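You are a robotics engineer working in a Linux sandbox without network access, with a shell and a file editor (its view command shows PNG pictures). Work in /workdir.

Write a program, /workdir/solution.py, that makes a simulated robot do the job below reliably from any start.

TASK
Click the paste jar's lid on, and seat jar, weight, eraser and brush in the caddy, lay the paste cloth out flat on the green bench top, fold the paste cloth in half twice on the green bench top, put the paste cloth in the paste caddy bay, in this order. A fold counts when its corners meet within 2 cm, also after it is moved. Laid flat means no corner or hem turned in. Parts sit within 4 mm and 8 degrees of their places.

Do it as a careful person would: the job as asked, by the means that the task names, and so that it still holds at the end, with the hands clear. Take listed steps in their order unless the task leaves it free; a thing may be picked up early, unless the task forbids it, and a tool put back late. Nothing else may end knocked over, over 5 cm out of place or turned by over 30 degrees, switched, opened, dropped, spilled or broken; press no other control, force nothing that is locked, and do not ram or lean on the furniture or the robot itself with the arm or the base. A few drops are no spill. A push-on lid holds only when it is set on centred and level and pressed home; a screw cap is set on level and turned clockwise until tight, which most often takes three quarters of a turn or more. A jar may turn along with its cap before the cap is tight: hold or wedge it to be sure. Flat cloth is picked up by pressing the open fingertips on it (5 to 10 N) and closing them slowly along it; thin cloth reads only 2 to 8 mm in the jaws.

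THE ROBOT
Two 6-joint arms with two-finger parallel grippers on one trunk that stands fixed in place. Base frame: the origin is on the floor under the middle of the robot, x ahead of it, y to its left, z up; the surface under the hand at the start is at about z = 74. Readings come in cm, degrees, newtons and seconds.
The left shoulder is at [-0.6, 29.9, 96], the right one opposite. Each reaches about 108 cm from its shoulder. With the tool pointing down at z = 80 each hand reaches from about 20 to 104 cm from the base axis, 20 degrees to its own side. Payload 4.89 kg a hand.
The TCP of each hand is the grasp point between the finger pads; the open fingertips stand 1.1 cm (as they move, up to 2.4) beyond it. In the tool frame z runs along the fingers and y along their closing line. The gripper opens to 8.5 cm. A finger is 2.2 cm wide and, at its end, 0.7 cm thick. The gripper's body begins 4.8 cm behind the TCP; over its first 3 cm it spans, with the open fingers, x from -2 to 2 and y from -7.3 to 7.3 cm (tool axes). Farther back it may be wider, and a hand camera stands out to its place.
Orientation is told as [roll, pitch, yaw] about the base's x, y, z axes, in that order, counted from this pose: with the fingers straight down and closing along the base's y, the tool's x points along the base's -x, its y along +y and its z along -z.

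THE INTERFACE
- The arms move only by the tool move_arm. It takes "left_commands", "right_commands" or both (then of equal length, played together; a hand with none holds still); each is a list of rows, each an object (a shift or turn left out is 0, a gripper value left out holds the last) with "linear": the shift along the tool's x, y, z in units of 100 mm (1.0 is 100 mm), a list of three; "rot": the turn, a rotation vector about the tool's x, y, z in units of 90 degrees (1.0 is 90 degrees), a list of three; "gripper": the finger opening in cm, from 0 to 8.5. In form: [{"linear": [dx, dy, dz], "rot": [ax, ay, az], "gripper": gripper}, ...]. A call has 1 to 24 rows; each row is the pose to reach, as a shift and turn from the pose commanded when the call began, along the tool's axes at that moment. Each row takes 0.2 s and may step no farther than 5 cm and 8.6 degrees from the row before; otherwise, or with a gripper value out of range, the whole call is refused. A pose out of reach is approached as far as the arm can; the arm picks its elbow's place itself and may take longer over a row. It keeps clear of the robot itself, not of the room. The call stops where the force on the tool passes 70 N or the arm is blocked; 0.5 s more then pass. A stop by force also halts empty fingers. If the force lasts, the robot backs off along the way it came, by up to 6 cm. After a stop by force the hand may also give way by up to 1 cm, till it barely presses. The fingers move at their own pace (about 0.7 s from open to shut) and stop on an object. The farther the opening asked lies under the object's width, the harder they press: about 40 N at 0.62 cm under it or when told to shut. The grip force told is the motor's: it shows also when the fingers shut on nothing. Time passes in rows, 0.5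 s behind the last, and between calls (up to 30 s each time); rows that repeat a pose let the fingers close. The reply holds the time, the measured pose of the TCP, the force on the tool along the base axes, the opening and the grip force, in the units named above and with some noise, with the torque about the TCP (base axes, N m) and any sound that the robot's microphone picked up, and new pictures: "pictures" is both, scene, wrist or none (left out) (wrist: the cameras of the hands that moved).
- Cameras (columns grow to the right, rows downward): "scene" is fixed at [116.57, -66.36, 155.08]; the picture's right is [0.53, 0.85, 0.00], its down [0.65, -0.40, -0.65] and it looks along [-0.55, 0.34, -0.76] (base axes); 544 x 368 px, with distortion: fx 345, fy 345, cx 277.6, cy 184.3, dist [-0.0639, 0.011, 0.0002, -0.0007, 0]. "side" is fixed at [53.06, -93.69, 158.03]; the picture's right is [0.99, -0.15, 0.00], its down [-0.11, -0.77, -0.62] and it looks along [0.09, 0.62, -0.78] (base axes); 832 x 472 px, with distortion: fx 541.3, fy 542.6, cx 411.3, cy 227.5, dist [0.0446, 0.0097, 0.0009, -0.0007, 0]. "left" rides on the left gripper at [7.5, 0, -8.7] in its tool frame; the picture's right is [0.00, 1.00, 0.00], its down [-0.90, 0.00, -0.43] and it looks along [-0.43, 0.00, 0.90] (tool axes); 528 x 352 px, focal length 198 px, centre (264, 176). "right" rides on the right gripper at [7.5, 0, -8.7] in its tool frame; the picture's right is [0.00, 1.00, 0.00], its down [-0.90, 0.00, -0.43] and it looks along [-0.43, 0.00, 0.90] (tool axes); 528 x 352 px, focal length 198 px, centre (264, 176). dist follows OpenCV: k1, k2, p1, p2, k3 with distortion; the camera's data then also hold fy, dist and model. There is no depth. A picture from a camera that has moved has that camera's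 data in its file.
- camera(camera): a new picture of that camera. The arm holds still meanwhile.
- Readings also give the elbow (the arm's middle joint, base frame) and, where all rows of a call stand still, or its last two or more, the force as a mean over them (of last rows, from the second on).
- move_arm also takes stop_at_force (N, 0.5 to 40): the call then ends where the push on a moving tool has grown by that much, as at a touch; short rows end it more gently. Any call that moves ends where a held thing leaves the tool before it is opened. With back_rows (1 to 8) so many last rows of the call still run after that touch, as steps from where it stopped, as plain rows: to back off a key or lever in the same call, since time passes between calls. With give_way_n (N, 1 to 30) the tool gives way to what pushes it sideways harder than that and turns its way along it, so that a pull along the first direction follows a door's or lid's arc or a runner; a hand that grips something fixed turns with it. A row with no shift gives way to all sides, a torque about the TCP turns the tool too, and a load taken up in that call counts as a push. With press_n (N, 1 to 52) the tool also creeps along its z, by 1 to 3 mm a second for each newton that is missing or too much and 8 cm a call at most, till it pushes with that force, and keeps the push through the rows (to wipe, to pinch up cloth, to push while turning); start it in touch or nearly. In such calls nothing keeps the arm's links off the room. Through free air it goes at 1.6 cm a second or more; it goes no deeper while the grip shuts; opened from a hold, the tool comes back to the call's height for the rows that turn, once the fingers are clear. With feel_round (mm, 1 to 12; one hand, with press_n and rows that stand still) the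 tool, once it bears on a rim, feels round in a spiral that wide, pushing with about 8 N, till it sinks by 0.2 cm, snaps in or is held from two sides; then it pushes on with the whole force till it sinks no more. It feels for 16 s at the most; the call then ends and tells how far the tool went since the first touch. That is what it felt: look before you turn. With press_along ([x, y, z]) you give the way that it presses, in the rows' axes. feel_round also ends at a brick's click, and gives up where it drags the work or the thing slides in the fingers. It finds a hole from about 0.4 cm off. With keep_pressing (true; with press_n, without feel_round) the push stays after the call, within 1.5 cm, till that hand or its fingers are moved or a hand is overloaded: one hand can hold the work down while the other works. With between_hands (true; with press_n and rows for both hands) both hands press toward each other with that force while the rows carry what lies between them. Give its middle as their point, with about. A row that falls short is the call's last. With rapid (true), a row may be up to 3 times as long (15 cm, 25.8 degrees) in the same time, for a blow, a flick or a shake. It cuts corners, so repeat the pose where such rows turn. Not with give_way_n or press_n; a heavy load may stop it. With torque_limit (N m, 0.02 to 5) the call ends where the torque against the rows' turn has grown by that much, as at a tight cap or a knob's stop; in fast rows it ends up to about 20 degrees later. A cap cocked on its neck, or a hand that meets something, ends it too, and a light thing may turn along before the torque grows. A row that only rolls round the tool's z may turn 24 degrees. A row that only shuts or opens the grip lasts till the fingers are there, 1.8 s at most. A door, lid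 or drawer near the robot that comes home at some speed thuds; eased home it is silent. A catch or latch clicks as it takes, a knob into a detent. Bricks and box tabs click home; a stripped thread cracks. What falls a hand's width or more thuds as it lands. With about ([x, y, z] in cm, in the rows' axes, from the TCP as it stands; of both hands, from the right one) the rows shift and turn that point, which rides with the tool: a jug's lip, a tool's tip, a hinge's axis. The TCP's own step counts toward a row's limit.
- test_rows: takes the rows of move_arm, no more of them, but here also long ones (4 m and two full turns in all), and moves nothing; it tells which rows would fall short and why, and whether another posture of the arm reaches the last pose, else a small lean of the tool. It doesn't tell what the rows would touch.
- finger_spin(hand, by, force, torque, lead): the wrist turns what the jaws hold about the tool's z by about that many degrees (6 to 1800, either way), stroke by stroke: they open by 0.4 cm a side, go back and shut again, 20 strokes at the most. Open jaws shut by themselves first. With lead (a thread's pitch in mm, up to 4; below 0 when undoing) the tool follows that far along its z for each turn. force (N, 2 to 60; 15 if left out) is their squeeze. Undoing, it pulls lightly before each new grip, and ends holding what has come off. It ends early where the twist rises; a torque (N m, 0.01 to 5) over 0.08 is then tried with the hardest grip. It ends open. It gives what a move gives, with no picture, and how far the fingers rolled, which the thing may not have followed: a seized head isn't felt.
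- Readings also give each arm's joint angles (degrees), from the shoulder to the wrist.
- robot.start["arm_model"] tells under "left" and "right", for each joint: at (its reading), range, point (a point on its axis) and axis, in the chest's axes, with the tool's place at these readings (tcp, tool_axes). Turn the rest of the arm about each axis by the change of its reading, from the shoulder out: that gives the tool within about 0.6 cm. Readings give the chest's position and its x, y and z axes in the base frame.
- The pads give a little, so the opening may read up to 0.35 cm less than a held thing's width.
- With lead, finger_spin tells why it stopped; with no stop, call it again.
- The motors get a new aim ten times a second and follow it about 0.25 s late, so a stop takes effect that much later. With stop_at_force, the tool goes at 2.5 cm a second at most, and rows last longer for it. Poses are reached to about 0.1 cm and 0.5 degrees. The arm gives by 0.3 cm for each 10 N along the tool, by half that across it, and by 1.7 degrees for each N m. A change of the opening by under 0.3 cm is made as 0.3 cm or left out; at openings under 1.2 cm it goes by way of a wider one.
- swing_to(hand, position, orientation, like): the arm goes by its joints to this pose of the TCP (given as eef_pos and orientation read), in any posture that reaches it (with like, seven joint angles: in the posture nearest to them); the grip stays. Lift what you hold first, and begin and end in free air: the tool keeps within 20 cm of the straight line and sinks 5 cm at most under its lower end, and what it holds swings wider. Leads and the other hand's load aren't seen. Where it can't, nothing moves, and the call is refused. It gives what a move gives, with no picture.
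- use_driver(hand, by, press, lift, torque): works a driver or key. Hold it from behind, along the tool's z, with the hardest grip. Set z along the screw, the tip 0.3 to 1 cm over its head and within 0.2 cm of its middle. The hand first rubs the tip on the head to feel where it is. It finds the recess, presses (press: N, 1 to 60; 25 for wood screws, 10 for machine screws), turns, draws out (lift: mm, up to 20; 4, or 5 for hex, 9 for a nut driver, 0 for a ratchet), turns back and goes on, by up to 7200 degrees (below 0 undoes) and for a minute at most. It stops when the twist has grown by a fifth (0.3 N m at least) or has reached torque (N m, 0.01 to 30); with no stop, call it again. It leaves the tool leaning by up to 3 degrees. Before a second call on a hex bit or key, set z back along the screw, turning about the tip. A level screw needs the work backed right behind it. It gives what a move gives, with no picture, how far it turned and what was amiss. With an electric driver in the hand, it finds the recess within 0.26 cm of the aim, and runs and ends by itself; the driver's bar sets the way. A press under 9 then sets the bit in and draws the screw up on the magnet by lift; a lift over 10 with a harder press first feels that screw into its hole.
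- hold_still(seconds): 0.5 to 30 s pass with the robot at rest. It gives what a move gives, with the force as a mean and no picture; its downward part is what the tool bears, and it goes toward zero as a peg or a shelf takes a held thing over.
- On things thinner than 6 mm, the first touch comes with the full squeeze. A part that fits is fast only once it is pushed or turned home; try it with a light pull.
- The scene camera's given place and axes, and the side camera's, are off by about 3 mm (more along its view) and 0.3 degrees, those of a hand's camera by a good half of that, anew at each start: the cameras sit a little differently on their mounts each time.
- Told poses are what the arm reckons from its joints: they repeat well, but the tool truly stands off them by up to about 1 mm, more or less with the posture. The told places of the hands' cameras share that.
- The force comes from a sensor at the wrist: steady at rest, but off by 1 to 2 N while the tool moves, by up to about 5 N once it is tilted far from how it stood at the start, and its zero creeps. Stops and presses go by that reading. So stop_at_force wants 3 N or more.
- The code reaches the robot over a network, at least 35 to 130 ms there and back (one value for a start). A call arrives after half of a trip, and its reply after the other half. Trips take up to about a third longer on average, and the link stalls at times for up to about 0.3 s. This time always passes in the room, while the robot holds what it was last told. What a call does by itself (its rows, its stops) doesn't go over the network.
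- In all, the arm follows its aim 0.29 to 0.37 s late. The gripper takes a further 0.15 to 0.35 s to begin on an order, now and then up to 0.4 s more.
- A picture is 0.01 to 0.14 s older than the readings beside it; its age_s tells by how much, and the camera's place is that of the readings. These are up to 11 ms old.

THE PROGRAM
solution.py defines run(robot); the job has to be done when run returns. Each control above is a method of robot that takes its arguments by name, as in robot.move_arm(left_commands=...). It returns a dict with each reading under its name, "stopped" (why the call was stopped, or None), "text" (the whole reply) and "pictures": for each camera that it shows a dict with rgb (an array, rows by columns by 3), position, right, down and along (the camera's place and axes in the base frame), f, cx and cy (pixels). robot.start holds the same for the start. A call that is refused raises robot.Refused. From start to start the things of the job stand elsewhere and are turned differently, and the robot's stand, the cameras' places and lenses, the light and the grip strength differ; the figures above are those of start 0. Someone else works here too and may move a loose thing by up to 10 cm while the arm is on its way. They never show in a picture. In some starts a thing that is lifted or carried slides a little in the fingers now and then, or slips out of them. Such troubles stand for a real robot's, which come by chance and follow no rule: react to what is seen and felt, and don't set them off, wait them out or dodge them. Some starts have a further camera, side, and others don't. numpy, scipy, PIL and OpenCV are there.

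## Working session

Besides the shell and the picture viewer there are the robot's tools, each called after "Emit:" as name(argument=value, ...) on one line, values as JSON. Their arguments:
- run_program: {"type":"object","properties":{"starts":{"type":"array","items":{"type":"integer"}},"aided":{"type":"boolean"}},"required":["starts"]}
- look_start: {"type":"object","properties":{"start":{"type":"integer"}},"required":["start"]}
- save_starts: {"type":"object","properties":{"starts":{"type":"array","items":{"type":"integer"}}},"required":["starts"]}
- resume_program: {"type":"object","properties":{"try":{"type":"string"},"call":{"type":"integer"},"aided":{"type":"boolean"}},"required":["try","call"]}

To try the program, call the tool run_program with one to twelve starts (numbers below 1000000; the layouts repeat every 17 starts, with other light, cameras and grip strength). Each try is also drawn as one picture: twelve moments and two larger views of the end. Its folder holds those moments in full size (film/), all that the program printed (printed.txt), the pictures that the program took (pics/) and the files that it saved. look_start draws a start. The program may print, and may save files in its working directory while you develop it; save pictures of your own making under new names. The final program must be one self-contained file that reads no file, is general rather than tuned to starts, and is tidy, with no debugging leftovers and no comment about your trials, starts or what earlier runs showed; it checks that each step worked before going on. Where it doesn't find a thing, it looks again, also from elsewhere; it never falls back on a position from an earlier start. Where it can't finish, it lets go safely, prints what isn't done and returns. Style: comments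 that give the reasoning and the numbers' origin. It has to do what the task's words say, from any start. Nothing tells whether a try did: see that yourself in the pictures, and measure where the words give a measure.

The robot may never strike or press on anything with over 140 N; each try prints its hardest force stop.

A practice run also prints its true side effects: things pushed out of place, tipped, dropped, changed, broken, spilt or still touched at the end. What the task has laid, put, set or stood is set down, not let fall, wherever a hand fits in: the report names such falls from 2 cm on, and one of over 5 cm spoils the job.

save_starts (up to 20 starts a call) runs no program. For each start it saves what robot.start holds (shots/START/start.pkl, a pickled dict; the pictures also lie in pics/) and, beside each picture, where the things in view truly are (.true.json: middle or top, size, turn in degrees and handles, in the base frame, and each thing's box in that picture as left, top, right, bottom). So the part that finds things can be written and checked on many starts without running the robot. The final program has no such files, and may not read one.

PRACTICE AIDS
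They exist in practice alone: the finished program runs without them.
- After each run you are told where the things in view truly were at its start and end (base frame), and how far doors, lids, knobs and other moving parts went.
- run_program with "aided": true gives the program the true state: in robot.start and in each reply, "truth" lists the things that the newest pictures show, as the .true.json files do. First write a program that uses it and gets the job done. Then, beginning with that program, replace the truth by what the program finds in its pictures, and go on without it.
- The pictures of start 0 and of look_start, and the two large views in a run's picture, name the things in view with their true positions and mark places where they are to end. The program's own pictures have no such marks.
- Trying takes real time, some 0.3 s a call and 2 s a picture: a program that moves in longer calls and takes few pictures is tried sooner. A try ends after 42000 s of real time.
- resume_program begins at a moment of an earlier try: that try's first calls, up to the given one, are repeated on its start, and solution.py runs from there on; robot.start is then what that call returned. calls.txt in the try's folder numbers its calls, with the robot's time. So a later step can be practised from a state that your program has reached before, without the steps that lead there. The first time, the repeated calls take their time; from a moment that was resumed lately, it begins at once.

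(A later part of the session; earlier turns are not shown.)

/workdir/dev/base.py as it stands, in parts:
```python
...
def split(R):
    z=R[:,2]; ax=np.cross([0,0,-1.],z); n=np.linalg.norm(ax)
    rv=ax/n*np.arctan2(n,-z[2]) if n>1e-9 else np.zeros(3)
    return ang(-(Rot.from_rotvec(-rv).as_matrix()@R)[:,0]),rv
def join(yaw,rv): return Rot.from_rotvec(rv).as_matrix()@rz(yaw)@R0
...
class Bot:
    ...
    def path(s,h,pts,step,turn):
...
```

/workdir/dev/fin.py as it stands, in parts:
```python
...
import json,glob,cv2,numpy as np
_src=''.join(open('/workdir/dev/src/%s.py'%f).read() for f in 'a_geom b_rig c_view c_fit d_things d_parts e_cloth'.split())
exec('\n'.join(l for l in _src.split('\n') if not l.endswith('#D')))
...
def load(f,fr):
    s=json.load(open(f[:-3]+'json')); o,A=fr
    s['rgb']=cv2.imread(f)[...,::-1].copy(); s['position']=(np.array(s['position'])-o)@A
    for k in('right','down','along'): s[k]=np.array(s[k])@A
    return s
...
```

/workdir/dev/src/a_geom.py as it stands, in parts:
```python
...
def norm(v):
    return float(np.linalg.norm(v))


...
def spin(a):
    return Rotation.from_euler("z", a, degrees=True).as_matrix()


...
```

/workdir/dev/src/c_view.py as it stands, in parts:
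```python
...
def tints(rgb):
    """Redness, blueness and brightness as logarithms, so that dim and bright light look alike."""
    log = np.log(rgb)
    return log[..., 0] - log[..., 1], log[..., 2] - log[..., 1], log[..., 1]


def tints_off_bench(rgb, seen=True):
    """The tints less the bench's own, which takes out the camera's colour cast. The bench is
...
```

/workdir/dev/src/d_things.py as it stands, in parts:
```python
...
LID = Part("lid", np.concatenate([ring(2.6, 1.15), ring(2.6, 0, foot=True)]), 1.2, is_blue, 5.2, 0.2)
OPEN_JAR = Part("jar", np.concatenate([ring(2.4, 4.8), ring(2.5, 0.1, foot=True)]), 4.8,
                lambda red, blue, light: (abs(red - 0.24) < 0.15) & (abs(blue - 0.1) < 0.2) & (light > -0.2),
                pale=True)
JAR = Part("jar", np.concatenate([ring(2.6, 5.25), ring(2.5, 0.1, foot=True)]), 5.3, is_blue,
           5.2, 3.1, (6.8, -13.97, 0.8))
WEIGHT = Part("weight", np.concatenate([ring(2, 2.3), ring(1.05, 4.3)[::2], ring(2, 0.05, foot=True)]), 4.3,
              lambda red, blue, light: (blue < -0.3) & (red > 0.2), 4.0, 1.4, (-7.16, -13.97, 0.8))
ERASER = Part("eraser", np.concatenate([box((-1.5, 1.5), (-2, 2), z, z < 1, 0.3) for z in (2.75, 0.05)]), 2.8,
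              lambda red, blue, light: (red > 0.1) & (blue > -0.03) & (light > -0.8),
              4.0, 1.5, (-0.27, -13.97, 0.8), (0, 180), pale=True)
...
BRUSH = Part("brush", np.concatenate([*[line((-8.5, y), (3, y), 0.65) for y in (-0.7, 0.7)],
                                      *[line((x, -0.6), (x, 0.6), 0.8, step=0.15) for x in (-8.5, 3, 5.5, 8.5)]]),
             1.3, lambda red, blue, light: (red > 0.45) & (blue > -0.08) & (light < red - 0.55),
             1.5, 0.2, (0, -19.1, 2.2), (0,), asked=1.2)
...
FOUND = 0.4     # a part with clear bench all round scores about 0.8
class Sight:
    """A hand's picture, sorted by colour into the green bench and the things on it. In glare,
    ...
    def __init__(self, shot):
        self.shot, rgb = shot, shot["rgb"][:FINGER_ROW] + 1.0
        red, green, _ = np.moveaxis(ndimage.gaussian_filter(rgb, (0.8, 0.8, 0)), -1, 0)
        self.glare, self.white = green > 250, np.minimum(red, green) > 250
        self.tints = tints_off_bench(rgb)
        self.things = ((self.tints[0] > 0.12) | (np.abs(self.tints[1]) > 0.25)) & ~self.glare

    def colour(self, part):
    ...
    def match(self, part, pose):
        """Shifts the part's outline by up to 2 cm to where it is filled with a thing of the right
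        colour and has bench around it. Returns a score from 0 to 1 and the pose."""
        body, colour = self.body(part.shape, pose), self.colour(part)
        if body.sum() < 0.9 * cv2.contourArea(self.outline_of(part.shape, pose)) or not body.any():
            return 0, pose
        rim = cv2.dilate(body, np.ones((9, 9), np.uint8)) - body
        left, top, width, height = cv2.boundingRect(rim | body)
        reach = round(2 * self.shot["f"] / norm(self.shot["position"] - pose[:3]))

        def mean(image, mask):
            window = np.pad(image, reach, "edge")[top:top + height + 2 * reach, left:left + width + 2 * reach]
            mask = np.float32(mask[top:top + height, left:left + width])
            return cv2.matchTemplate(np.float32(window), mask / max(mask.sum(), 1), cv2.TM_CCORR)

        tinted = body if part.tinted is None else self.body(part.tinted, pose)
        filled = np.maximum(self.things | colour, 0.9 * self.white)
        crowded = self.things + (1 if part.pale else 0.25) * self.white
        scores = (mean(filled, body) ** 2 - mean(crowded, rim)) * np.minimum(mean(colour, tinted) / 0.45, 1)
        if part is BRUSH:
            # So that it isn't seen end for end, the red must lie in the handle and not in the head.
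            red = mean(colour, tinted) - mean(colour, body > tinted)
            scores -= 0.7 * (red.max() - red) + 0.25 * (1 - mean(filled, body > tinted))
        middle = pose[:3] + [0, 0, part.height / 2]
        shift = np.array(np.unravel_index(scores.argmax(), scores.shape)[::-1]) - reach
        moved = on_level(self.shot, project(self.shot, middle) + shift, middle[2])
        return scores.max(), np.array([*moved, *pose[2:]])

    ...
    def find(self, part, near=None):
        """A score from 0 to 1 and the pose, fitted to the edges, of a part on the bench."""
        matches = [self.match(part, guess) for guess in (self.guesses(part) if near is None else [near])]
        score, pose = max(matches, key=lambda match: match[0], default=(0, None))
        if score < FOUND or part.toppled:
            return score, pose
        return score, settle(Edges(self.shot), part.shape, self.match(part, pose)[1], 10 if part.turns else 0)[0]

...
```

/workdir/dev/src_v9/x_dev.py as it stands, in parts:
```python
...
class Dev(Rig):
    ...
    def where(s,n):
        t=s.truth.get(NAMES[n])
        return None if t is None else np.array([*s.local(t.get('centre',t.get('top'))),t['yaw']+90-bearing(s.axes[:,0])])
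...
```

```bash
cd /workdir && cat dev/src/b_rig.py; cat dev/t_bright.py; cat dev/t_bshow.py; cat dev/data.py
```

```text
# ---------------------------------------------------------------- the arms

OTHER = {"left": "right", "right": "left"}


class Trouble(Exception):
    """A step that could not be done; the message says which."""


class Rig:
    """The robot, commanded by absolute poses (TCP, tool axes) in a frame of the caller's choice."""

    # Lengths from robot.start["arm_model"]: TCP to wrist, the wrist's two offsets, and the
    # 81.7 cm of upper arm plus forearm, less a margin that keeps the elbow from locking.
    HAND, SIDE_OFFSET, WRIST_OFFSET, SPAN = 24.2, 13.4, 10.0, 80.3
    # The caddy stands at the bench's window end, and the window's handles stand out at the
    # height of a wrist. 16 cm left of the bay, a joint 12 cm thick is still 5 cm short of them.
    WINDOW = 16

    def __init__(self, robot):
        self.robot = robot
        self.last = dict(robot.start)
        self.origin, self.axes = np.zeros(3), np.eye(3)
        self.camera_errors = {}
        self.snapped = False

    def reframe(self, origin, turn):
        """Shifts and turns the frame that all poses and pictures are told in."""
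        self.origin, self.axes = self.origin + self.axes @ at(origin, 0), self.axes @ spin(turn)

    def local(self, point):
        return (np.asarray(point, float) - self.origin) @ self.axes

    def shoulder(self, hand):
        in_chest = np.array(self.robot.start["arm_model"][hand]["point"][0])
        return self.local(self.robot.start["chest position"] + in_chest @ self.robot.start["chest axes"])

    def pose(self, hand):
        turn = Rotation.from_euler("xyz", self.last[hand + "_orientation"], degrees=True)
        return self.local(self.last[hand + "_eef_pos"]), self.axes.T @ turn.as_matrix() @ DOWN

    def width(self, hand):
        return self.last[hand + "_grip_width"]

    def load(self, hand):
        """Force (N) and torque (N cm) on the tool."""
        return np.array([self.last[hand + "_contact_force"], 100 * np.array(self.last[hand + "_torque"])]) @ self.axes

    def call(self, control, **arguments):
        try:
            reply = getattr(self.robot, control)(**arguments)
        except self.robot.Refused as refusal:
            raise Trouble(f"a move was refused ({refusal})") from refusal
        self.last.update(reply)
        self.snapped |= "snap" in reply["text"]
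        return reply

    # -- reach

    def heading(self, hand, point, axes=DOWN):
        """Bearing of the arm's plane, which passes the wrist on the outer side."""
        wrist = point - self.HAND * axes[:, 2] - self.shoulder(hand)
        aside = np.degrees(np.arcsin(min(1.0, self.SIDE_OFFSET / norm(wrist[:2]))))
        return bearing(wrist) + (aside if hand == "left" else -aside)

    def wrist(self, hand, point, axes):
        """The three wrist joints, from the hand toward the forearm."""
        left = at(unit(self.heading(hand, point, axes) + 90), 0)
        link = np.cross(axes[:, 2], left)
        last = point - self.HAND * axes[:, 2]
        middle = last - self.WRIST_OFFSET * link / norm(link)
        return last, middle, middle + self.SIDE_OFFSET * left * (1 if hand == "left" else -1)

    def stretch(self, hand, point, axes):
        """The distance that upper arm and forearm must span for this pose."""
        return norm(self.wrist(hand, point, axes)[2] - self.shoulder(hand))

    def window_excess(self, hand, point, axes):
        return max(0, max(joint[1] for joint in self.wrist(hand, point, axes)) - self.WINDOW)

    def roll(self, hand, point, axes):
        """The last joint's angle; it stops at 175 degrees either way."""
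        return wrap(yaw_and_lean(axes)[0] - self.heading(hand, point, axes))

    def nearer(self, place):
        return min(OTHER, key=lambda hand: norm(self.shoulder(hand)[:2] - place[:2]))

    def gap(self, poses):
        """The least distance between the middle lines of the two hands and wrists."""
        lines = []
        for hand, (point, axes) in poses.items():
            joints = [point + axes @ [4, 0, -8.7], point - 4.8 * axes[:, 2], *self.wrist(hand, point, axes)]
            lines.append(np.concatenate([np.linspace(a, b, 8) for a, b in zip(joints, joints[1:])]))
        return np.linalg.norm(lines[0][:, None] - lines[1], axis=-1).min()

    def outward(self, hand, point):
        return bearing(np.asarray(point)[:2] - self.shoulder(hand)[:2])

    def level_jaws(self, hand, tip, yaw, opening):
        """A pose with the fingertips at tip. It leans for reach only about the closing line, so
        that both tips stay equally low. 1.1 cm is half a finger's width."""
        way = unit(yaw) * np.sign(unit(yaw) @ unit(self.outward(hand, tip)))
        for size in range(0, 46, 2):
            axes = tool(yaw, size * way)
            point = tip - tip_length(opening) * axes[:, 2] + [0, 0, 1.1 * abs(axes[2, 0])]
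            if self.stretch(hand, point, axes) < self.SPAN:
                break
        return point, axes

    def reaching(self, hand, target, yaw, lean=(0, 0), offset=(0, 0, 0)):
        """The pose that brings the point offset of the tool to target. It leans further where
        the arm would run out of reach or come near the window."""
        lean = np.array(lean, float)
        for _ in range(25):
            axes = tool(yaw, lean)
            point = target - axes @ offset
            if self.stretch(hand, point, axes) > self.SPAN:
                lean += 2 * unit(self.outward(hand, target))
            elif self.window_excess(hand, point, axes):
                lean += [0, 2]
            else:
                break
        return point, axes

    def facing(self, hand, point, line):
        """Of the two yaws along this line, the one with the camera on the robot's side."""
        ahead = self.heading(hand, at(point, 80))
        return ahead + wrap(line - ahead, 180)

    # -- motion

    def _yaw_change(self, hand, start, end):
        """The way round that doesn't pass the last joint's stop."""
        swing = wrap(self.heading(hand, *end) - self.heading(hand, *start))
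        return self.roll(hand, *end) - self.roll(hand, *start) + swing

    def _leg(self, hand, start, end, count):
        """Poses from start to end. A turn on the way may swing the wrist out of reach, though
        both ends are within it; the way is then bent toward the shoulder."""
        (yaw, lean), (_, end_lean) = yaw_and_lean(start[1]), yaw_and_lean(end[1])
        swing = self._yaw_change(hand, start, end)
        beyond = max(0.7, self.stretch(hand, *start) - self.SPAN, self.stretch(hand, *end) - self.SPAN)
        return [self.within_reach(hand, start[0] + s * (end[0] - start[0]),
                                  tool(yaw + s * swing, lean + s * (end_lean - lean)), beyond)
                for s in np.arange(1, count) / count] + [end]

    def _sample(self, paths, step, turn):
        """Cuts the hands' ways into equally many poses, about step and turn apart at the most."""
        poses = {hand: [self.pose(hand)] for hand in paths}
        for goals in zip(*paths.values()):
            legs, count = {}, 1
            for hand, (point, axes) in zip(paths, goals):
                start = poses[hand][-1]
                legs[hand] = start, (np.asarray(point, float), start[1] if axes is None else axes)
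                tip = norm(yaw_and_lean(legs[hand][1][1])[1] - yaw_and_lean(start[1])[1])
                way = [start[0]] + [point for point, _ in self._leg(hand, *legs[hand], 8)]
                far = 8 * np.linalg.norm(np.diff(way, axis=0), axis=1).max()
                swing = abs(self._yaw_change(hand, *legs[hand]))
                count = max(count, int(np.ceil(max(far / step, (swing + tip) / turn))))
            for hand in paths:
                poses[hand] += self._leg(hand, *legs[hand], count)
        return {hand: way[1:] for hand, way in poses.items()}

    def _rows(self, hand, poses, grip=None):
        here, frame = self.pose(hand)
        return [{"linear": ((point - here) @ frame / 10).tolist(),
                 "rot": (Rotation.from_matrix(frame.T @ axes).as_rotvec(degrees=True) / 90).tolist(),
                 **({} if grip is None else {"gripper": float(grip)})} for point, axes in poses]

    def can(self, paths):
        """Whether the robot finds these paths within its joints' range and clear of itself."""
        rows = {hand + "_commands": self._rows(hand, poses) for hand, poses in self._sample(paths, 100, 50).items()}
        verdict = self.robot.test_rows(**rows)["text"]
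        self.why = verdict  #D
        return "fall short" not in verdict

    def move(self, paths, step=4.2, turn=7.5, grip=None, **options):
        """Moves each hand of paths through its list of (point, axes or None to keep them). A call
        ends after a quarter turn, as rotation vectors beyond that make steps seem longer."""
        poses = self._sample(paths, step, turn)
        while all(poses.values()):
            rows = {hand: self._rows(hand, way[:24], grip) for hand, way in poses.items()}
            count = min(next((k for k, row in enumerate(own) if norm(row["rot"]) > 1), 24) for own in rows.values())
            reply = self.call("move_arm", **{hand + "_commands": own[:count] for hand, own in rows.items()}, **options)
            if reply["stopped"]:
                if "stop_at_force" in options:
                    break
                raise Trouble(reply["stopped"].split(";")[0])
            for hand, way in poses.items():
                if "short by" in reply["text"] and norm(self.pose(hand)[0] - way[:count][-1][0]) > 1:
                    raise Trouble(f"the {hand} hand could not get where it was needed")
                del way[:count]
        return reply

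    def go(self, hand, *path, **options):
        return self.move({hand: path}, **options)

    def shift(self, hand, by, **options):
        return self.go(hand, (self.pose(hand)[0] + by, None), **options)

    def grip(self, hands, opening, **options):
        """Two rows that stand still, so that the fingers arrive."""
        for hand in [hands] if isinstance(hands, str) else hands:
            options[hand + "_commands"] = [{"gripper": float(opening)}] * 2
        return self.call("move_arm", **options)

    def press(self, hand, force, rows=3, grip=None, **options):
        """Presses straight down, however the tool leans."""
        options[hand + "_commands"] = [{} if grip is None else {"gripper": grip}] * rows
        return self.call("move_arm", press_n=force, press_along=(-self.pose(hand)[1][2]).tolist(), **options)

    def travel(self, hand, point, axes, clear, **options):
        """Goes up to the height clear, across, and down to the pose."""
        here, now = self.pose(hand)
        path = [self.within_reach(hand, at(here, clear), now)] if here[2] < clear - 0.5 else []
        if point[2] < clear - 0.5:
            path.append(self.within_reach(hand, at(point, clear), axes))
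        return self.go(hand, *path, (point, axes), **options)

    def within_reach(self, hand, point, axes, beyond=0):
        """The pose, drawn toward the shoulder as far as need be."""
        point = np.array(point, float)
        while self.stretch(hand, point, axes) > self.SPAN + beyond:
            point[:2] -= 0.1 * unit(self.outward(hand, point))
        return point, axes

    def rise(self, hands, by, **options):
        """Up, and back toward the shoulder where the arm would run out of reach."""
        return self.move({hand: [self.within_reach(hand, self.pose(hand)[0] + [0, 0, by], self.pose(hand)[1])]
                          for hand in ([hands] if isinstance(hands, str) else hands)}, **options)

    def park(self, hand):
        """Drawn back and 26 cm up, 25 degrees to the hand's own side of the work."""
        away = self.outward(hand, (12, -50)) + (25 if hand == "left" else -25)
        point = at(self.shoulder(hand)[:2] + 40 * unit(away), 100)
        if norm(point - self.pose(hand)[0]) > 2:
            self.travel(hand, point, tool(self.heading(hand, point)), 92)

    # -- pictures

    def look(self, hand, target, distance, axes=None, grip=8.5):
        """A picture with the target in the middle of what the fingers leave clear. That is 0.15
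        off the tool's z as seen from the camera, which the interface has at [7.5, 0, -8.7]."""
        yaw, lean = (self.outward(hand, target), (0, 0)) if axes is None else yaw_and_lean(axes)
        point, axes = self.reaching(hand, target, yaw, lean, [7.5 - 0.15 * distance, 0, distance - 8.7])
        self.travel(hand, point, axes, 87, grip=grip)
        return self.picture(hand)

    def picture(self, camera):
        """The exposure lags behind a move, so a picture with burnt-out parts is taken once more."""
        shot = dict(self.call("camera", camera=camera)["pictures"][camera])
        if np.mean(shot["rgb"].min(-1) > 215) > 0.03:
            shot = dict(self.call("camera", camera=camera)["pictures"][camera])
        shot["position"] = self.local(shot["position"])
        for axis in ("right", "down", "along"):
            shot[axis] = np.asarray(shot[axis]) @ self.axes
        return remounted(shot, self.camera_errors.get(camera, np.zeros(6)))


"""finders on saved pictures, made brighter by a gain (linear light)"""
import sys,pickle,glob; sys.path.insert(0,'/workdir/dev'); from fin import *
from multiprocessing import Pool
NM={'lid':'jar lid','jar':'paste jar','weight':'brass weight','eraser':'eraser','brush':'paste brush'}
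def job(a):
    f,gain=a; q=pickle.load(open(f,'rb')); n=f.split('_')[-1][:-4]; T=q['truth']; o,b=q['frame']; A=spin(b)
    w=(np.array(T[NM[n]]['centre'])-o)@A
    if T[NM[n]].get('tilt',0)>5 or w[2]>77: return None
    lid=(np.array(T['jar lid']['centre'])-o)@A
    P={'lid':LID,'weight':WEIGHT,'eraser':ERASER,'brush':BRUSH}.get(n) or (JAR if lid[2]>78 and norm(lid[:2]-w[:2])<1 else OPEN_JAR)
    k=1 if gain==1 else gain/np.median(q['rgb'][95:175,200:328,1]); q['rgb']=np.uint8(np.clip(q['rgb']*k,0,255))
    u=project(q,[w+[a,c,0] for a in(-3,3) for c in(-3,3)] if n!='brush' else [w+at(s*9.5*unit(T[NM[n]]['yaw']+90-b),0) for s in(-1,1)]+[w+at(s*9.5*unit(T[NM[n]]['yaw']-b),0) for s in(-1,1)][:0])
    if u.min()<0 or u[:,0].max()>528 or u[:,1].max()>195: return None
    yaw=T[NM[n]]['yaw']+90-b
    S=Sight(q); sc,po=S.find(P)
    return ('open' if P is OPEN_JAR else n),f.split('/')[-1][5:9],gain,sc,(99 if po is None else norm(po[:2]-w[:2])),f
if __name__=='__main__':
    fs=[f for r in sys.argv[1].split(',') for t in sys.argv[2].split(',') for f in sorted(glob.glob('/workdir/runs/%s_start*/p*_%s_*.pkl'%(r,t)))]
    with Pool(2) as p: R=[r for r in p.map(job,[(f,g) for g in (1,225,245,265) for f in fs],8) if r]
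    for n in ('open','lid','jar','weight','eraser','brush'):
        print('%-7s'%n,' | '.join('g%d n%d miss %2d wrong %2d e90 %.2f'%(g,len(X),sum(r[3]<FOUND for r in X),sum(r[3]>=FOUND and r[4]>0.45 for r in X),np.percentile([r[4] for r in X if r[3]>=FOUND]or[0],90)) for g in (1,225,245,265) for X in [[r for r in R if r[0]==n and r[2]==g]]))
    pickle.dump(R,open('/tmp/bright.pkl','wb'))
import sys,pickle; sys.path.insert(0,'dev'); from fin import *
R=pickle.load(open('/tmp/bright.pkl','rb')); T=[]
want=[w.split(':') for w in sys.argv[1:]]
for n,g,c in want:
    B=[r for r in R if r[0]==n and r[2]==int(g) and (r[3]<FOUND or r[4]>0.45)]
    for r in B[::max(1,len(B)//int(c))][:int(c)]:
        q=pickle.load(open(r[5],'rb')); k=1 if r[2]==1 else r[2]/np.median(q['rgb'][95:175,200:328,1]); q['rgb']=np.uint8(np.clip(q['rgb']*k,0,255))
        S=Sight(q); P={'lid':LID,'weight':WEIGHT,'eraser':ERASER,'brush':BRUSH,'jar':JAR,'open':OPEN_JAR}[n]
        m=np.uint8(np.dstack([S.things*200,S.white*200,S.colour(P)*255]))
        im=np.hstack([q['rgb'][:195,134:394],m[:,134:394]]).copy(); cv2.putText(im,'%s %s %d %.2f %.1f'%(r[5].split('/')[-2][-3:],n,r[2],r[3],r[4]),(3,14),0,0.5,(255,0,255),1); T.append(im)
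if len(T)%2: T.append(T[-1]*0)
cv2.imwrite('dev/m1.png',np.vstack([np.hstack(T[k:k+2]) for k in range(0,len(T),2)])[...,::-1])
"""pictures with truth in the bench frame (dev only)"""
import sys,glob,pickle,os,numpy as np,cv2
sys.path.insert(0,'/workdir/dev')
from show import grid,chunks
def lib(*names):
    G={'__name__':'__main__'}; exec(''.join(open('/workdir/dev/src/%s.py'%n).read() for n in names),G); del G['__name__']; return G
NAMES={'lid':'jar lid','jar':'paste jar','weight':'brass weight','eraser':'eraser','brush':'paste brush','bay':'paste caddy bay','tray':'drip tray'}
def pic(f):
    p=pickle.load(open(f,'rb')); T=p['truth']; t=T['green bench top']; a=t['yaw']+90; c,s=np.cos(np.radians(a)),np.sin(np.radians(a)); R=np.array([[c,-s,0],[s,c,0],[0,0,1]])
    o=np.array([*t['top'][:2],0])-R@[40,-49.1,0]
    if '/011_' in f: p['position']=p['position']+[32,0,0]; p['corners']=p['corners']+[32,0,0]
    elif 'frame' in p:
        o2,a2=p['frame']; c,s=np.cos(np.radians(a2)),np.sin(np.radians(a2)); R2=np.array([[c,-s,0],[s,c,0],[0,0,1]])
        p['position']=(o2+R2@p['position']-o)@R
        for k in('right','down','along'): p[k]=(R2@p[k])@R
        if 'corners' in p: p['corners']=(o2+p['corners']@R2.T-o)@R
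    else:
        p['position']=p['position']+[1,0,0]; p['corners']=p['corners']+[1,0,0]
    p['T']={k:((np.array(T[n].get('centre',T[n].get('top')))-o)@R,T[n]['yaw']-a+90) for k,n in NAMES.items() if n in T}
    p['name']=f.split('runs/')[1].replace('_start','/').replace('.pkl',''); return p
def pics(tag,runs=('011','017','019','020'),start='*'): return [f for r in runs for f in sorted(glob.glob('/workdir/runs/%s_start%s/p*_%s.pkl'%(r,start,tag)))]
def label(im,t): im=np.ascontiguousarray(im); cv2.putText(im,t,(3,12),0,.4,(0,0,0),3); cv2.putText(im,t,(3,12),0,.4,(255,255,255),1); return im
def overlay(G,p,shape,pose,size=(500,400),z=2.5,rows=195,text=''):
    i=cv2.resize(p['rgb'][:,:,::-1],None,fx=z,fy=z,interpolation=cv2.INTER_CUBIC); U=G['project'](p,G['placed'](G['Edges'](p,rows=rows).visible(shape,pose)[0],pose))*z
    for u in U: cv2.circle(i,tuple((u-.5).round().astype(int).tolist()),0 if z<2 else 1,(255,0,0) if len(shape)>200 else (0,0,0),-1)
    lo=np.clip((U.min(0)+U.max(0))/2-np.array(size)/2,0,np.array(i.shape[1::-1])-size).astype(int) if len(U) else (0,0); return label(i[lo[1]:lo[1]+size[1],lo[0]:lo[0]+size[0]],p.get('name','')+' '+text)
```

```bash
cd /workdir && ls -la /tmp/bright.pkl && python3 dev/t_bshow.py brush:225:2 brush:245:3 brush:265:3 && cat dev/t_468.py && python3 dev/t_468.py; sed -n '/^def tints/,/^class Plan/p' dev/src/c_view.py
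```

```text
-rw-r--r-- 1 agent agent 120911 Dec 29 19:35 /tmp/bright.pkl
import sys; sys.path.insert(0,'dev'); from fin import *
np.set_printoptions(legacy='1.25',suppress=True)
fr=frame_of((92,-35.3),-135)
T={'jar':(OPEN_JAR,(76.3,-28.4),0),'lid':(LID,(50.8,-42.9),0),'weight':(WEIGHT,(72.1,-13.9),0),'eraser':(ERASER,(61.6,-41.5),0),'brush':(BRUSH,(68,-26.6),0)}
for n in (27,28,30,31,34,35,37,38,42,43,45,46):
    s=load('runs/038_start468/pics/%03d_right.png'%n,fr); S=Sight(s); out=[]
    for k,(P,xy,_) in T.items():
        sc,po=S.find(P); out.append('%s %.2f %s'%(k,sc,'-' if po is None else round(norm(po[:2]-loc(xy,fr)[:2]),1)))
    print(n,'burnt %.2f'%np.mean(s['rgb'].min(-1)>215),' | '.join(out))
27 burnt 0.26 jar 0.68 0.4 | lid 0.91 0.4 | weight 0.77 0.2 | eraser 0.81 0.3 | brush 0.62 0.2
28 burnt 0.17 jar 0.70 0.4 | lid 0.93 0.4 | weight 0.79 0.2 | eraser 0.84 0.3 | brush 0.66 0.2
30 burnt 0.41 jar 0.30 14.6 | lid 0.71 0.5 | weight 0.42 0.2 | eraser 0.40 10.8 | brush 0.61 0.4
31 burnt 0.32 jar 0.69 0.3 | lid 0.81 0.4 | weight 0.48 0.2 | eraser 0.56 19.5 | brush 0.62 0.4
34 burnt 0.15 jar 0.76 0.5 | lid 0.00 - | weight 0.63 0.4 | eraser 0.91 0.4 | brush 0.64 0.4
35 burnt 0.20 jar 0.73 0.5 | lid 0.00 - | weight 0.64 0.3 | eraser 0.88 0.5 | brush 0.63 0.5
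37 burnt 0.20 jar 0.21 28.3 | lid 0.78 0.6 | weight 0.37 44.2 | eraser 0.41 48.2 | brush 0.37 5.8
38 burnt 0.17 jar 0.31 21.1 | lid 0.84 0.5 | weight 0.28 44.4 | eraser 0.89 0.4 | brush 0.08 6.0
42 burnt 0.22 jar 0.72 0.3 | lid 0.00 2.0 | weight 0.78 0.1 | eraser 0.86 0.2 | brush 0.59 0.1
43 burnt 0.25 jar 0.74 0.2 | lid 0.00 2.0 | weight 0.75 0.1 | eraser 0.67 20.1 | brush 0.62 5.5
45 burnt 0.19 jar 0.35 20.0 | lid 0.91 0.2 | weight 0.28 48.3 | eraser 0.88 0.2 | brush 0.00 4.7
46 burnt 0.28 jar 0.25 24.9 | lid 0.78 0.2 | weight 0.23 44.0 | eraser 0.42 11.2 | brush 0.00 4.8
def tints(rgb):
    """Redness, blueness and brightness as logarithms, so that dim and bright light look alike."""
    log = np.log(rgb)
    return log[..., 0] - log[..., 1], log[..., 2] - log[..., 1], log[..., 1]


def tints_off_bench(rgb, seen=True):
    """The tints less the bench's own, which takes out the camera's colour cast. The bench is
    the greenest thing in view."""
    red, blue, light = tints(ndimage.gaussian_filter(rgb, (0.8, 0.8, 0)))
    seen = np.broadcast_to(seen, red.shape)
    lit = seen & (light > np.percentile(light[seen], 90) - 0.7)
    green = red + blue
    bench = lit & (red < np.percentile(red[lit & (green < np.percentile(green[lit], 60))], 10) + 0.06)
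    return [t - np.median(t[bench]) for t in (red, blue, light)]


def largest(mask):
    labels, _ = ndimage.label(mask)
    return ndimage.binary_fill_holes(labels == 1 + np.argmax(np.bincount(labels.ravel(), minlength=2)[1:]))


def burnt_out(plan):
    """Where red and green are both at the sensor's limit, and where blue is too. The limit falls
    off by a fifth toward a picture's rim, but the colours' ratio stays, so that is taken from
    where green is at its highest. Sunlit bench is greener."""
    smooth = ndimage.gaussian_filter(plan.rgb, (1.3, 1.3, 0))
    limit = np.percentile(smooth[plan.seen], 99.5, 0)
    red, green, blue = np.moveaxis(smooth / limit, -1, 0)
    ratio = np.clip(np.percentile((red / green)[plan.seen & (green > 0.98)], 80), 0.96, 1)
    burnt = (green > 0.8) & (red < green + 0.06) & ((red > ratio * green - 0.012) | (smooth[..., 0] > 255))
    burnt &= (limit[0] > 165) & (smooth[..., 0] > 0.96 * smooth[..., 1])
    return burnt, burnt & (blue > green - 0.012) & (smooth[..., 2] > 0.93 * smooth[..., 1])


def cloth_mask(plan, boxed=False):
    """The cloth is yellow, or burnt out in sunlight. Sure patches of cloth and of other things
    are grown until they meet at the sharpest edge between them. Beyond the bench's edge only
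    light yellow is sure, as the floor may be brown or sunlit; pure white may be the tray."""
    red, blue, light = tints_off_bench(plan.rgb, plan.seen)
    yellow = (red > 0.1) & (blue < -0.2 - 1.6 * np.maximum(red - 0.27, 0))
    yellow &= light > np.where(plan.x < 0.5, -0.7, -1.4)
    burnt, white = burnt_out(plan)
    like = (yellow | burnt) & plan.seen
    core = ndimage.binary_erosion(like & (yellow | ~white & (plan.x > 0) & (not boxed)), iterations=3)
    core = ndimage.binary_fill_holes(core & largest(ndimage.binary_dilation(core, iterations=6)))
    if core.sum() < 4 * plan.scale ** 2:
        return core & False
    pale = (red > 0.1) & (light > 0) & (blue < 0.1) & (plan.x > 0)
    seeds = core + 2 * ~ndimage.binary_dilation(like | pale, iterations=3) * ~core
    seeds[ndimage.distance_transform_edt(~core) > 3.3 * plan.scale] = 2
    colours = np.clip(128 + np.stack([500 * red, 150 * blue, 100 * light], -1) - [60, 0, 0], 0, 255)
    grown = cv2.watershed(colours.astype(np.uint8), seeds.astype(np.int32))
    return largest(ndimage.binary_opening(grown != 2) & ndimage.binary_dilation(grown == 1))


def corners_of(outline, arm=4.5):
    """Places where an outline turns like a corner of the cloth: two straight hems at a right
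    angle. Each comes as (flaw, point, bearing of the diagonal), the likeliest first."""
    way = np.append(0, np.cumsum(np.linalg.norm(np.diff(outline, axis=0), axis=1)))
    ring = np.stack([np.interp(np.arange(0, way[-1], 0.25), way, c) for c in outline.T], -1)
    steps, found = np.arange(3, round(4 * arm)), []
    for k, point in enumerate(ring):
        hems = [ring.take(k + way * steps, 0, mode="wrap") for way in (1, -1)]
        fits = [np.linalg.svd(hem - hem.mean(0), full_matrices=False) for hem in hems]
        a, b = (fit[2][0] * np.sign(fit[2][0] @ (hem[-1] - hem[0])) for fit, hem in zip(fits, hems))
        angle = wrap(bearing(b) - bearing(a))
        if 55 < abs(angle) < 125:
            corner = hems[0].mean(0) + a * np.linalg.solve(np.stack([a, -b], 1), hems[1].mean(0) - hems[0].mean(0))[0]
            inside = cv2.pointPolygonTest(np.float32(ring), tuple(corner + 2 * (a + b)), False) > 0
            flaw = sum(fit[1][1] for fit in fits) + abs(abs(angle) - 90) / 25 + norm(corner - point)
            found += [(flaw, corner, bearing(a + b))] * inside
    best = []
    for corner in sorted(found, key=lambda corner: corner[0]):
        best += [corner] * all(norm(corner[1] - other[1]) > 3 for other in best)
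    return best
```

View /workdir/dev/m1.png

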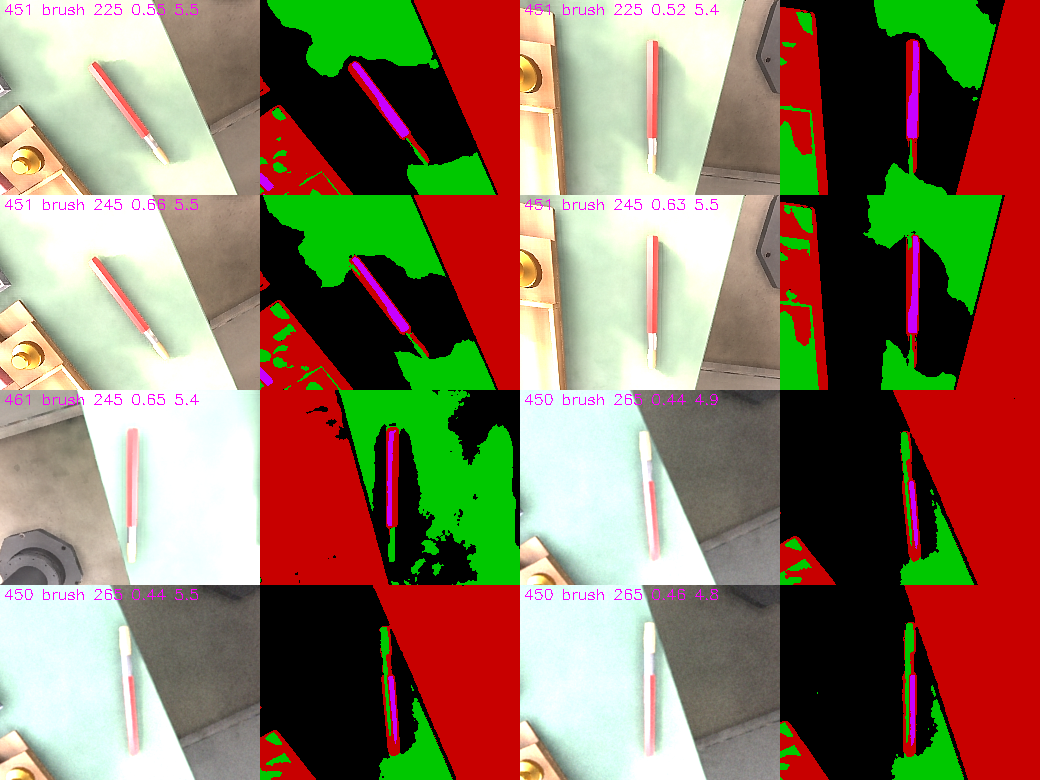

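```bash
cd /workdir && python3 - <<'E'
import sys; sys.path.insert(0,'dev'); from ed import *
sub('d_things',[("""            # So that it isn't seen end for end, the red must lie in the handle and not in the head.
            red = mean(colour, tinted) - mean(colour, body > tinted)
            scores -= 0.7 * (red.max() - red) + 0.25 * (1 - mean(filled, body > tinted))
""","""            # So that it isn't seen end for end, the red must lie in the handle and not in the head,
            # and a patch of glare must not pass for the head.
            head = np.uint8(body > tinted)
            red = mean(colour, tinted) - mean(colour, head)
            glare = mean(self.white, rim & cv2.dilate(head, np.ones((9, 9), np.uint8)))
            scores -= 0.7 * (red.max() - red) + 0.25 * (1 - mean(filled, head)) + 0.15 * glare
""")])
E
time OMP_NUM_THREADS=1 python3 dev/t_bright.py 034,036 over,close; python3 dev/t_468.py
```

```text
open    g1 n49 miss  0 wrong  0 e90 0.29 | g225 n49 miss  1 wrong  0 e90 0.25 | g245 n49 miss  1 wrong  0 e90 0.23 | g265 n49 miss  4 wrong  0 e90 0.23
lid     g1 n50 miss  0 wrong  0 e90 0.15 | g225 n50 miss  0 wrong  0 e90 0.21 | g245 n50 miss  1 wrong  0 e90 0.25 | g265 n50 miss  2 wrong  1 e90 0.25
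jar     g1 n48 miss  0 wrong  0 e90 0.20 | g225 n48 miss  3 wrong  1 e90 0.23 | g245 n48 miss 10 wrong  0 e90 0.24 | g265 n48 miss 18 wrong  1 e90 0.27
weight  g1 n60 miss  0 wrong  0 e90 0.15 | g225 n60 miss  0 wrong  0 e90 0.16 | g245 n60 miss  0 wrong  0 e90 0.16 | g265 n60 miss  0 wrong  0 e90 0.16
eraser  g1 n62 miss  0 wrong  0 e90 0.18 | g225 n62 miss  0 wrong  0 e90 0.19 | g245 n62 miss  2 wrong  0 e90 0.26 | g265 n62 miss  8 wrong  1 e90 0.31
brush   g1 n57 miss  0 wrong  0 e90 0.21 | g225 n57 miss  0 wrong  1 e90 0.18 | g245 n57 miss  0 wrong  1 e90 0.22 | g265 n57 miss 10 wrong  2 e90 0.24
27 burnt 0.26 jar 0.68 0.4 | lid 0.91 0.4 | weight 0.77 0.2 | eraser 0.81 0.3 | brush 0.62 0.2
28 burnt 0.17 jar 0.70 0.4 | lid 0.93 0.4 | weight 0.79 0.2 | eraser 0.84 0.3 | brush 0.66 0.2
30 burnt 0.41 jar 0.30 14.6 | lid 0.71 0.5 | weight 0.42 0.2 | eraser 0.40 10.8 | brush 0.57 0.4
31 burnt 0.32 jar 0.69 0.3 | lid 0.81 0.4 | weight 0.48 0.2 | eraser 0.56 19.5 | brush 0.62 0.4
34 burnt 0.15 jar 0.76 0.5 | lid 0.00 - | weight 0.63 0.4 | eraser 0.91 0.4 | brush 0.64 0.4
35 burnt 0.20 jar 0.73 0.5 | lid 0.00 - | weight 0.64 0.3 | eraser 0.88 0.5 | brush 0.63 0.5
37 burnt 0.20 jar 0.21 28.3 | lid 0.78 0.6 | weight 0.37 44.2 | eraser 0.41 48.2 | brush 0.30 6.0
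38 burnt 0.17 jar 0.31 21.1 | lid 0.84 0.5 | weight 0.28 44.4 | eraser 0.89 0.4 | brush 0.08 6.0
42 burnt 0.22 jar 0.72 0.3 | lid 0.00 2.0 | weight 0.78 0.1 | eraser 0.86 0.2 | brush 0.59 0.1
43 burnt 0.25 jar 0.74 0.2 | lid 0.00 2.0 | weight 0.75 0.1 | eraser 0.67 20.1 | brush 0.55 5.5
45 burnt 0.19 jar 0.35 20.0 | lid 0.91 0.2 | weight 0.28 48.3 | eraser 0.88 0.2 | brush 0.00 4.7
46 burnt 0.28 jar 0.25 24.9 | lid 0.78 0.2 | weight 0.23 44.0 | eraser 0.42 11.2 | brush 0.00 4.8
real	2m3.495s
user	3m49.971s
sys	0m11.028s
```

```bash
cd /workdir && grep -n "glare = mean" dev/src/d_things.py && python3 dev/t_bshow.py jar:225:3 jar:245:3 brush:245:1 eraser:245:1 && python3 - <<'E'
import cv2,numpy as np
a=cv2.imread('/workdir/dev/m1.png'); b=np.hstack([cv2.imread('/workdir/runs/038_start468/pics/%03d_right.png'%n)[:195,4:524] for n in (43,31)])
cv2.imwrite('/workdir/dev/m1.png',np.vstack([a,b]))
E
```

```text
171:            glare = mean(self.white, rim & cv2.dilate(head, np.ones((9, 9), np.uint8)))
```

View /workdir/dev/m1.png

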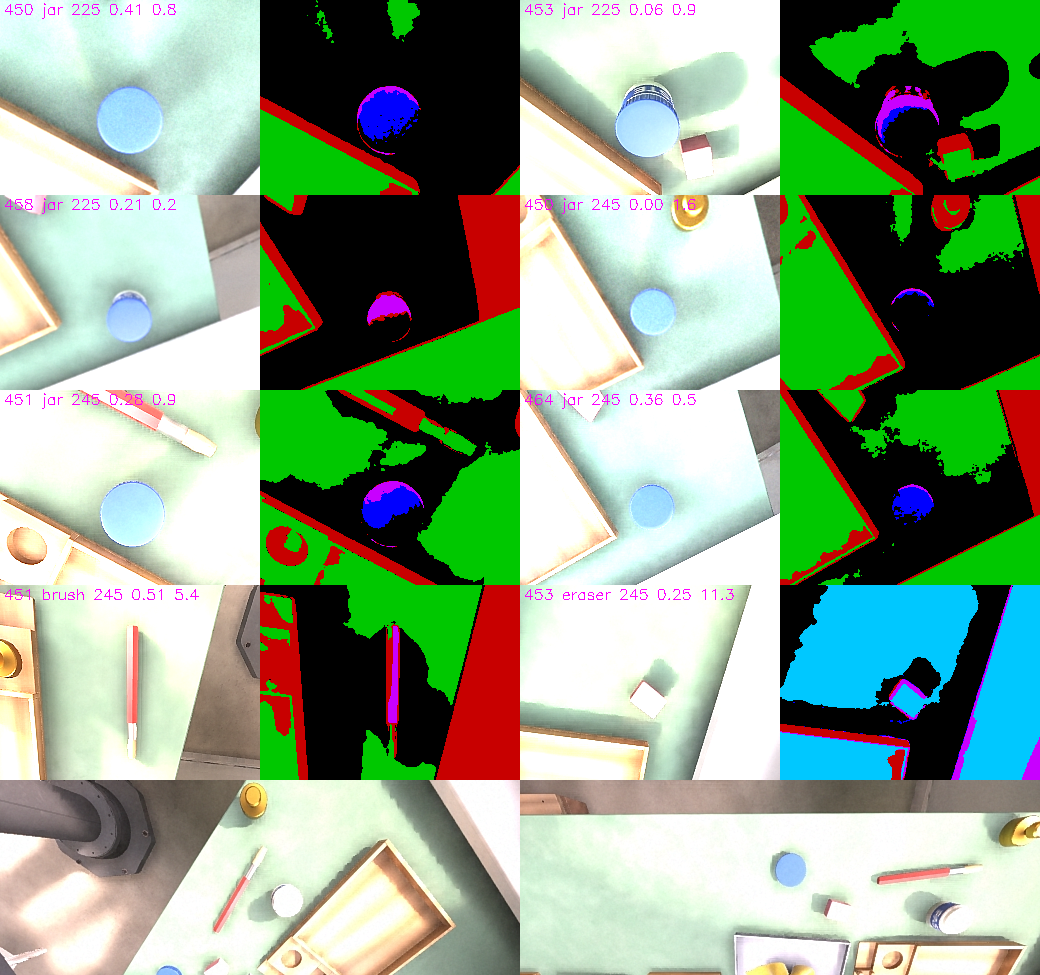

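```bash
cd /workdir && python3 - <<'E'
import sys; sys.path.insert(0,'dev'); from ed import *
sub('d_things',[("""        red, green, _ = np.moveaxis(ndimage.gaussian_filter(rgb, (0.8, 0.8, 0)), -1, 0)
""","""        red, green, blue = np.moveaxis(ndimage.gaussian_filter(rgb, (0.8, 0.8, 0)), -1, 0)
"""),("""        self.tints = tints_off_bench(rgb)
""","""        self.tints = tints_off_bench(rgb)
        self.tints[1] *= np.where((blue > 245) & (red < 0.9 * green), 2, 1)     # cut short by that limit
""")])
E
time OMP_NUM_THREADS=1 python3 dev/t_bright.py 034,036 over,close; python3 dev/t_468.py | cut -c1-60
```

```text
open    g1 n49 miss  0 wrong  0 e90 0.29 | g225 n49 miss  1 wrong  0 e90 0.25 | g245 n49 miss  1 wrong  0 e90 0.23 | g265 n49 miss  4 wrong  0 e90 0.23
lid     g1 n50 miss  0 wrong  0 e90 0.15 | g225 n50 miss  0 wrong  0 e90 0.21 | g245 n50 miss  0 wrong  0 e90 0.25 | g265 n50 miss  1 wrong  0 e90 0.25
jar     g1 n48 miss  0 wrong  0 e90 0.20 | g225 n48 miss  0 wrong  0 e90 0.22 | g245 n48 miss  3 wrong  0 e90 0.24 | g265 n48 miss 13 wrong  0 e90 0.26
weight  g1 n60 miss  0 wrong  0 e90 0.15 | g225 n60 miss  0 wrong  0 e90 0.16 | g245 n60 miss  0 wrong  0 e90 0.16 | g265 n60 miss  0 wrong  0 e90 0.16
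eraser  g1 n62 miss  0 wrong  0 e90 0.18 | g225 n62 miss  0 wrong  0 e90 0.19 | g245 n62 miss  2 wrong  0 e90 0.26 | g265 n62 miss  8 wrong  1 e90 0.31
brush   g1 n57 miss  0 wrong  0 e90 0.21 | g225 n57 miss  0 wrong  1 e90 0.18 | g245 n57 miss  0 wrong  1 e90 0.22 | g265 n57 miss 10 wrong  2 e90 0.24
27 burnt 0.26 jar 0.68 0.4 | lid 0.91 0.4 | weight 0.77 0.2 
28 burnt 0.17 jar 0.70 0.4 | lid 0.93 0.4 | weight 0.79 0.2 
30 burnt 0.41 jar 0.30 14.6 | lid 0.83 0.5 | weight 0.42 0.2
31 burnt 0.32 jar 0.69 0.3 | lid 0.89 0.4 | weight 0.48 0.2 
34 burnt 0.15 jar 0.76 0.5 | lid 0.00 - | weight 0.63 0.4 | 
35 burnt 0.20 jar 0.73 0.5 | lid 0.00 - | weight 0.64 0.3 | 
37 burnt 0.20 jar 0.21 28.3 | lid 0.85 0.6 | weight 0.37 44.
38 burnt 0.17 jar 0.31 21.1 | lid 0.87 0.5 | weight 0.28 44.
42 burnt 0.22 jar 0.72 0.3 | lid 0.00 2.0 | weight 0.78 0.1 
43 burnt 0.25 jar 0.74 0.2 | lid 0.00 2.0 | weight 0.75 0.1 
45 burnt 0.19 jar 0.35 20.0 | lid 0.90 0.2 | weight 0.28 48.
46 burnt 0.28 jar 0.25 24.9 | lid 0.89 0.2 | weight 0.23 44.
real	2m1.799s
user	3m46.336s
sys	0m11.277s
```

```bash
cd /workdir && cat > dev/t_pair.py <<'E'
"""seek's two views: best of the pair vs truth, for a source dir"""
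import sys,pickle,glob,re,numpy as np
from multiprocessing import Pool
_src=''.join(open('/workdir/dev/%s/%s.py'%(sys.argv[1],f)).read() for f in 'a_geom b_rig c_view c_fit d_things'.split())
exec('\n'.join(l for l in _src.split('\n') if not l.endswith('#D')))
NM={'lid':'jar lid','jar':'paste jar','weight':'brass weight','eraser':'eraser','brush':'paste brush'}
def job(a):
    fs,gain=a; Q=[pickle.load(open(f,'rb')) for f in fs]; q=Q[1]; n=fs[0].split('_')[-1][:-4]; T=q['truth']; o,b=q['frame']; A=spin(b)
    w=(np.array(T[NM[n]]['centre'])-o)@A
    if T[NM[n]].get('tilt',0)>5 or w[2]>77 or w[2]<70: return None
    lid=(np.array(T['jar lid']['centre'])-o)@A
    P={'lid':LID,'weight':WEIGHT,'eraser':ERASER,'brush':BRUSH}.get(n) or (JAR if lid[2]>78 and norm(lid[:2]-w[:2])<1 else OPEN_JAR)
    k=1 if gain==1 else gain/np.median(Q[0]['rgb'][95:175,200:328,1])
    for q in Q: q['rgb']=np.uint8(np.clip(q['rgb']*k,0,255))
    sc,po=max((Sight(q).find(P) for q in Q),key=lambda r:r[0])
    return ('open' if P is OPEN_JAR else n),gain,sc,(99 if po is None else norm(po[:2]-w[:2])),fs[0]
if __name__=='__main__':
    P=[]
    for r in sys.argv[2].split(','):
        for d in sorted(glob.glob('/workdir/runs/%s_start*'%r)):
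            fs=sorted(glob.glob(d+'/p*_seek_*.pkl')); num=lambda f:int(f.split('/')[-1][1:4])
            P+=[(a,b) for a,b in zip(fs,fs[1:]) if num(b)==num(a)+1 and a.split('_')[-1]==b.split('_')[-1] and not any(num(c)==num(a)-1 for c in fs)]
    G=[int(g) for g in sys.argv[3].split(',')]
    with Pool(2) as p: R=[r for r in p.map(job,[(f,g) for g in G for f in P],8) if r]
    for n in ('open','lid','jar','weight','eraser','brush'):
        print('%-7s'%n,' | '.join('g%d n%d miss %2d wrong %2d'%(g,len(X),sum(r[2]<FOUND for r in X),sum(r[2]>=FOUND and r[3]>2 for r in X)) for g in G for X in [[r for r in R if r[0]==n and r[1]==g]]))
    print([(r[0],round(r[2],2),round(r[3],1),r[4][14:]) for r in R if r[1]==1 and (r[2]<FOUND or r[3]>2)])
E
for s in src_v10 src; do echo $s; OMP_NUM_THREADS=1 python3 dev/t_pair.py $s 032,033,034,036 1,235; done
```

```text
src_v10
open    g1 n51 miss  1 wrong  0 | g235 n51 miss  7 wrong  1
lid     g1 n51 miss  0 wrong  0 | g235 n51 miss  0 wrong  0
jar     g1 n49 miss  0 wrong  0 | g235 n49 miss  3 wrong  0
weight  g1 n59 miss  0 wrong  0 | g235 n59 miss  0 wrong  0
eraser  g1 n56 miss  0 wrong  0 | g235 n56 miss  3 wrong  4
brush   g1 n51 miss  0 wrong  0 | g235 n51 miss  5 wrong  0
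[('open', np.float32(0.38), 20.8, '034_start451/p008_seek_jar.pkl')]
src
open    g1 n51 miss  0 wrong  0 | g235 n51 miss  3 wrong  1
lid     g1 n51 miss  0 wrong  0 | g235 n51 miss  0 wrong  0
jar     g1 n49 miss  0 wrong  0 | g235 n49 miss  0 wrong  0
weight  g1 n59 miss  0 wrong  0 | g235 n59 miss  0 wrong  0
eraser  g1 n56 miss  0 wrong  0 | g235 n56 miss  2 wrong  2
brush   g1 n51 miss  0 wrong  0 | g235 n51 miss  0 wrong  2
[]
```

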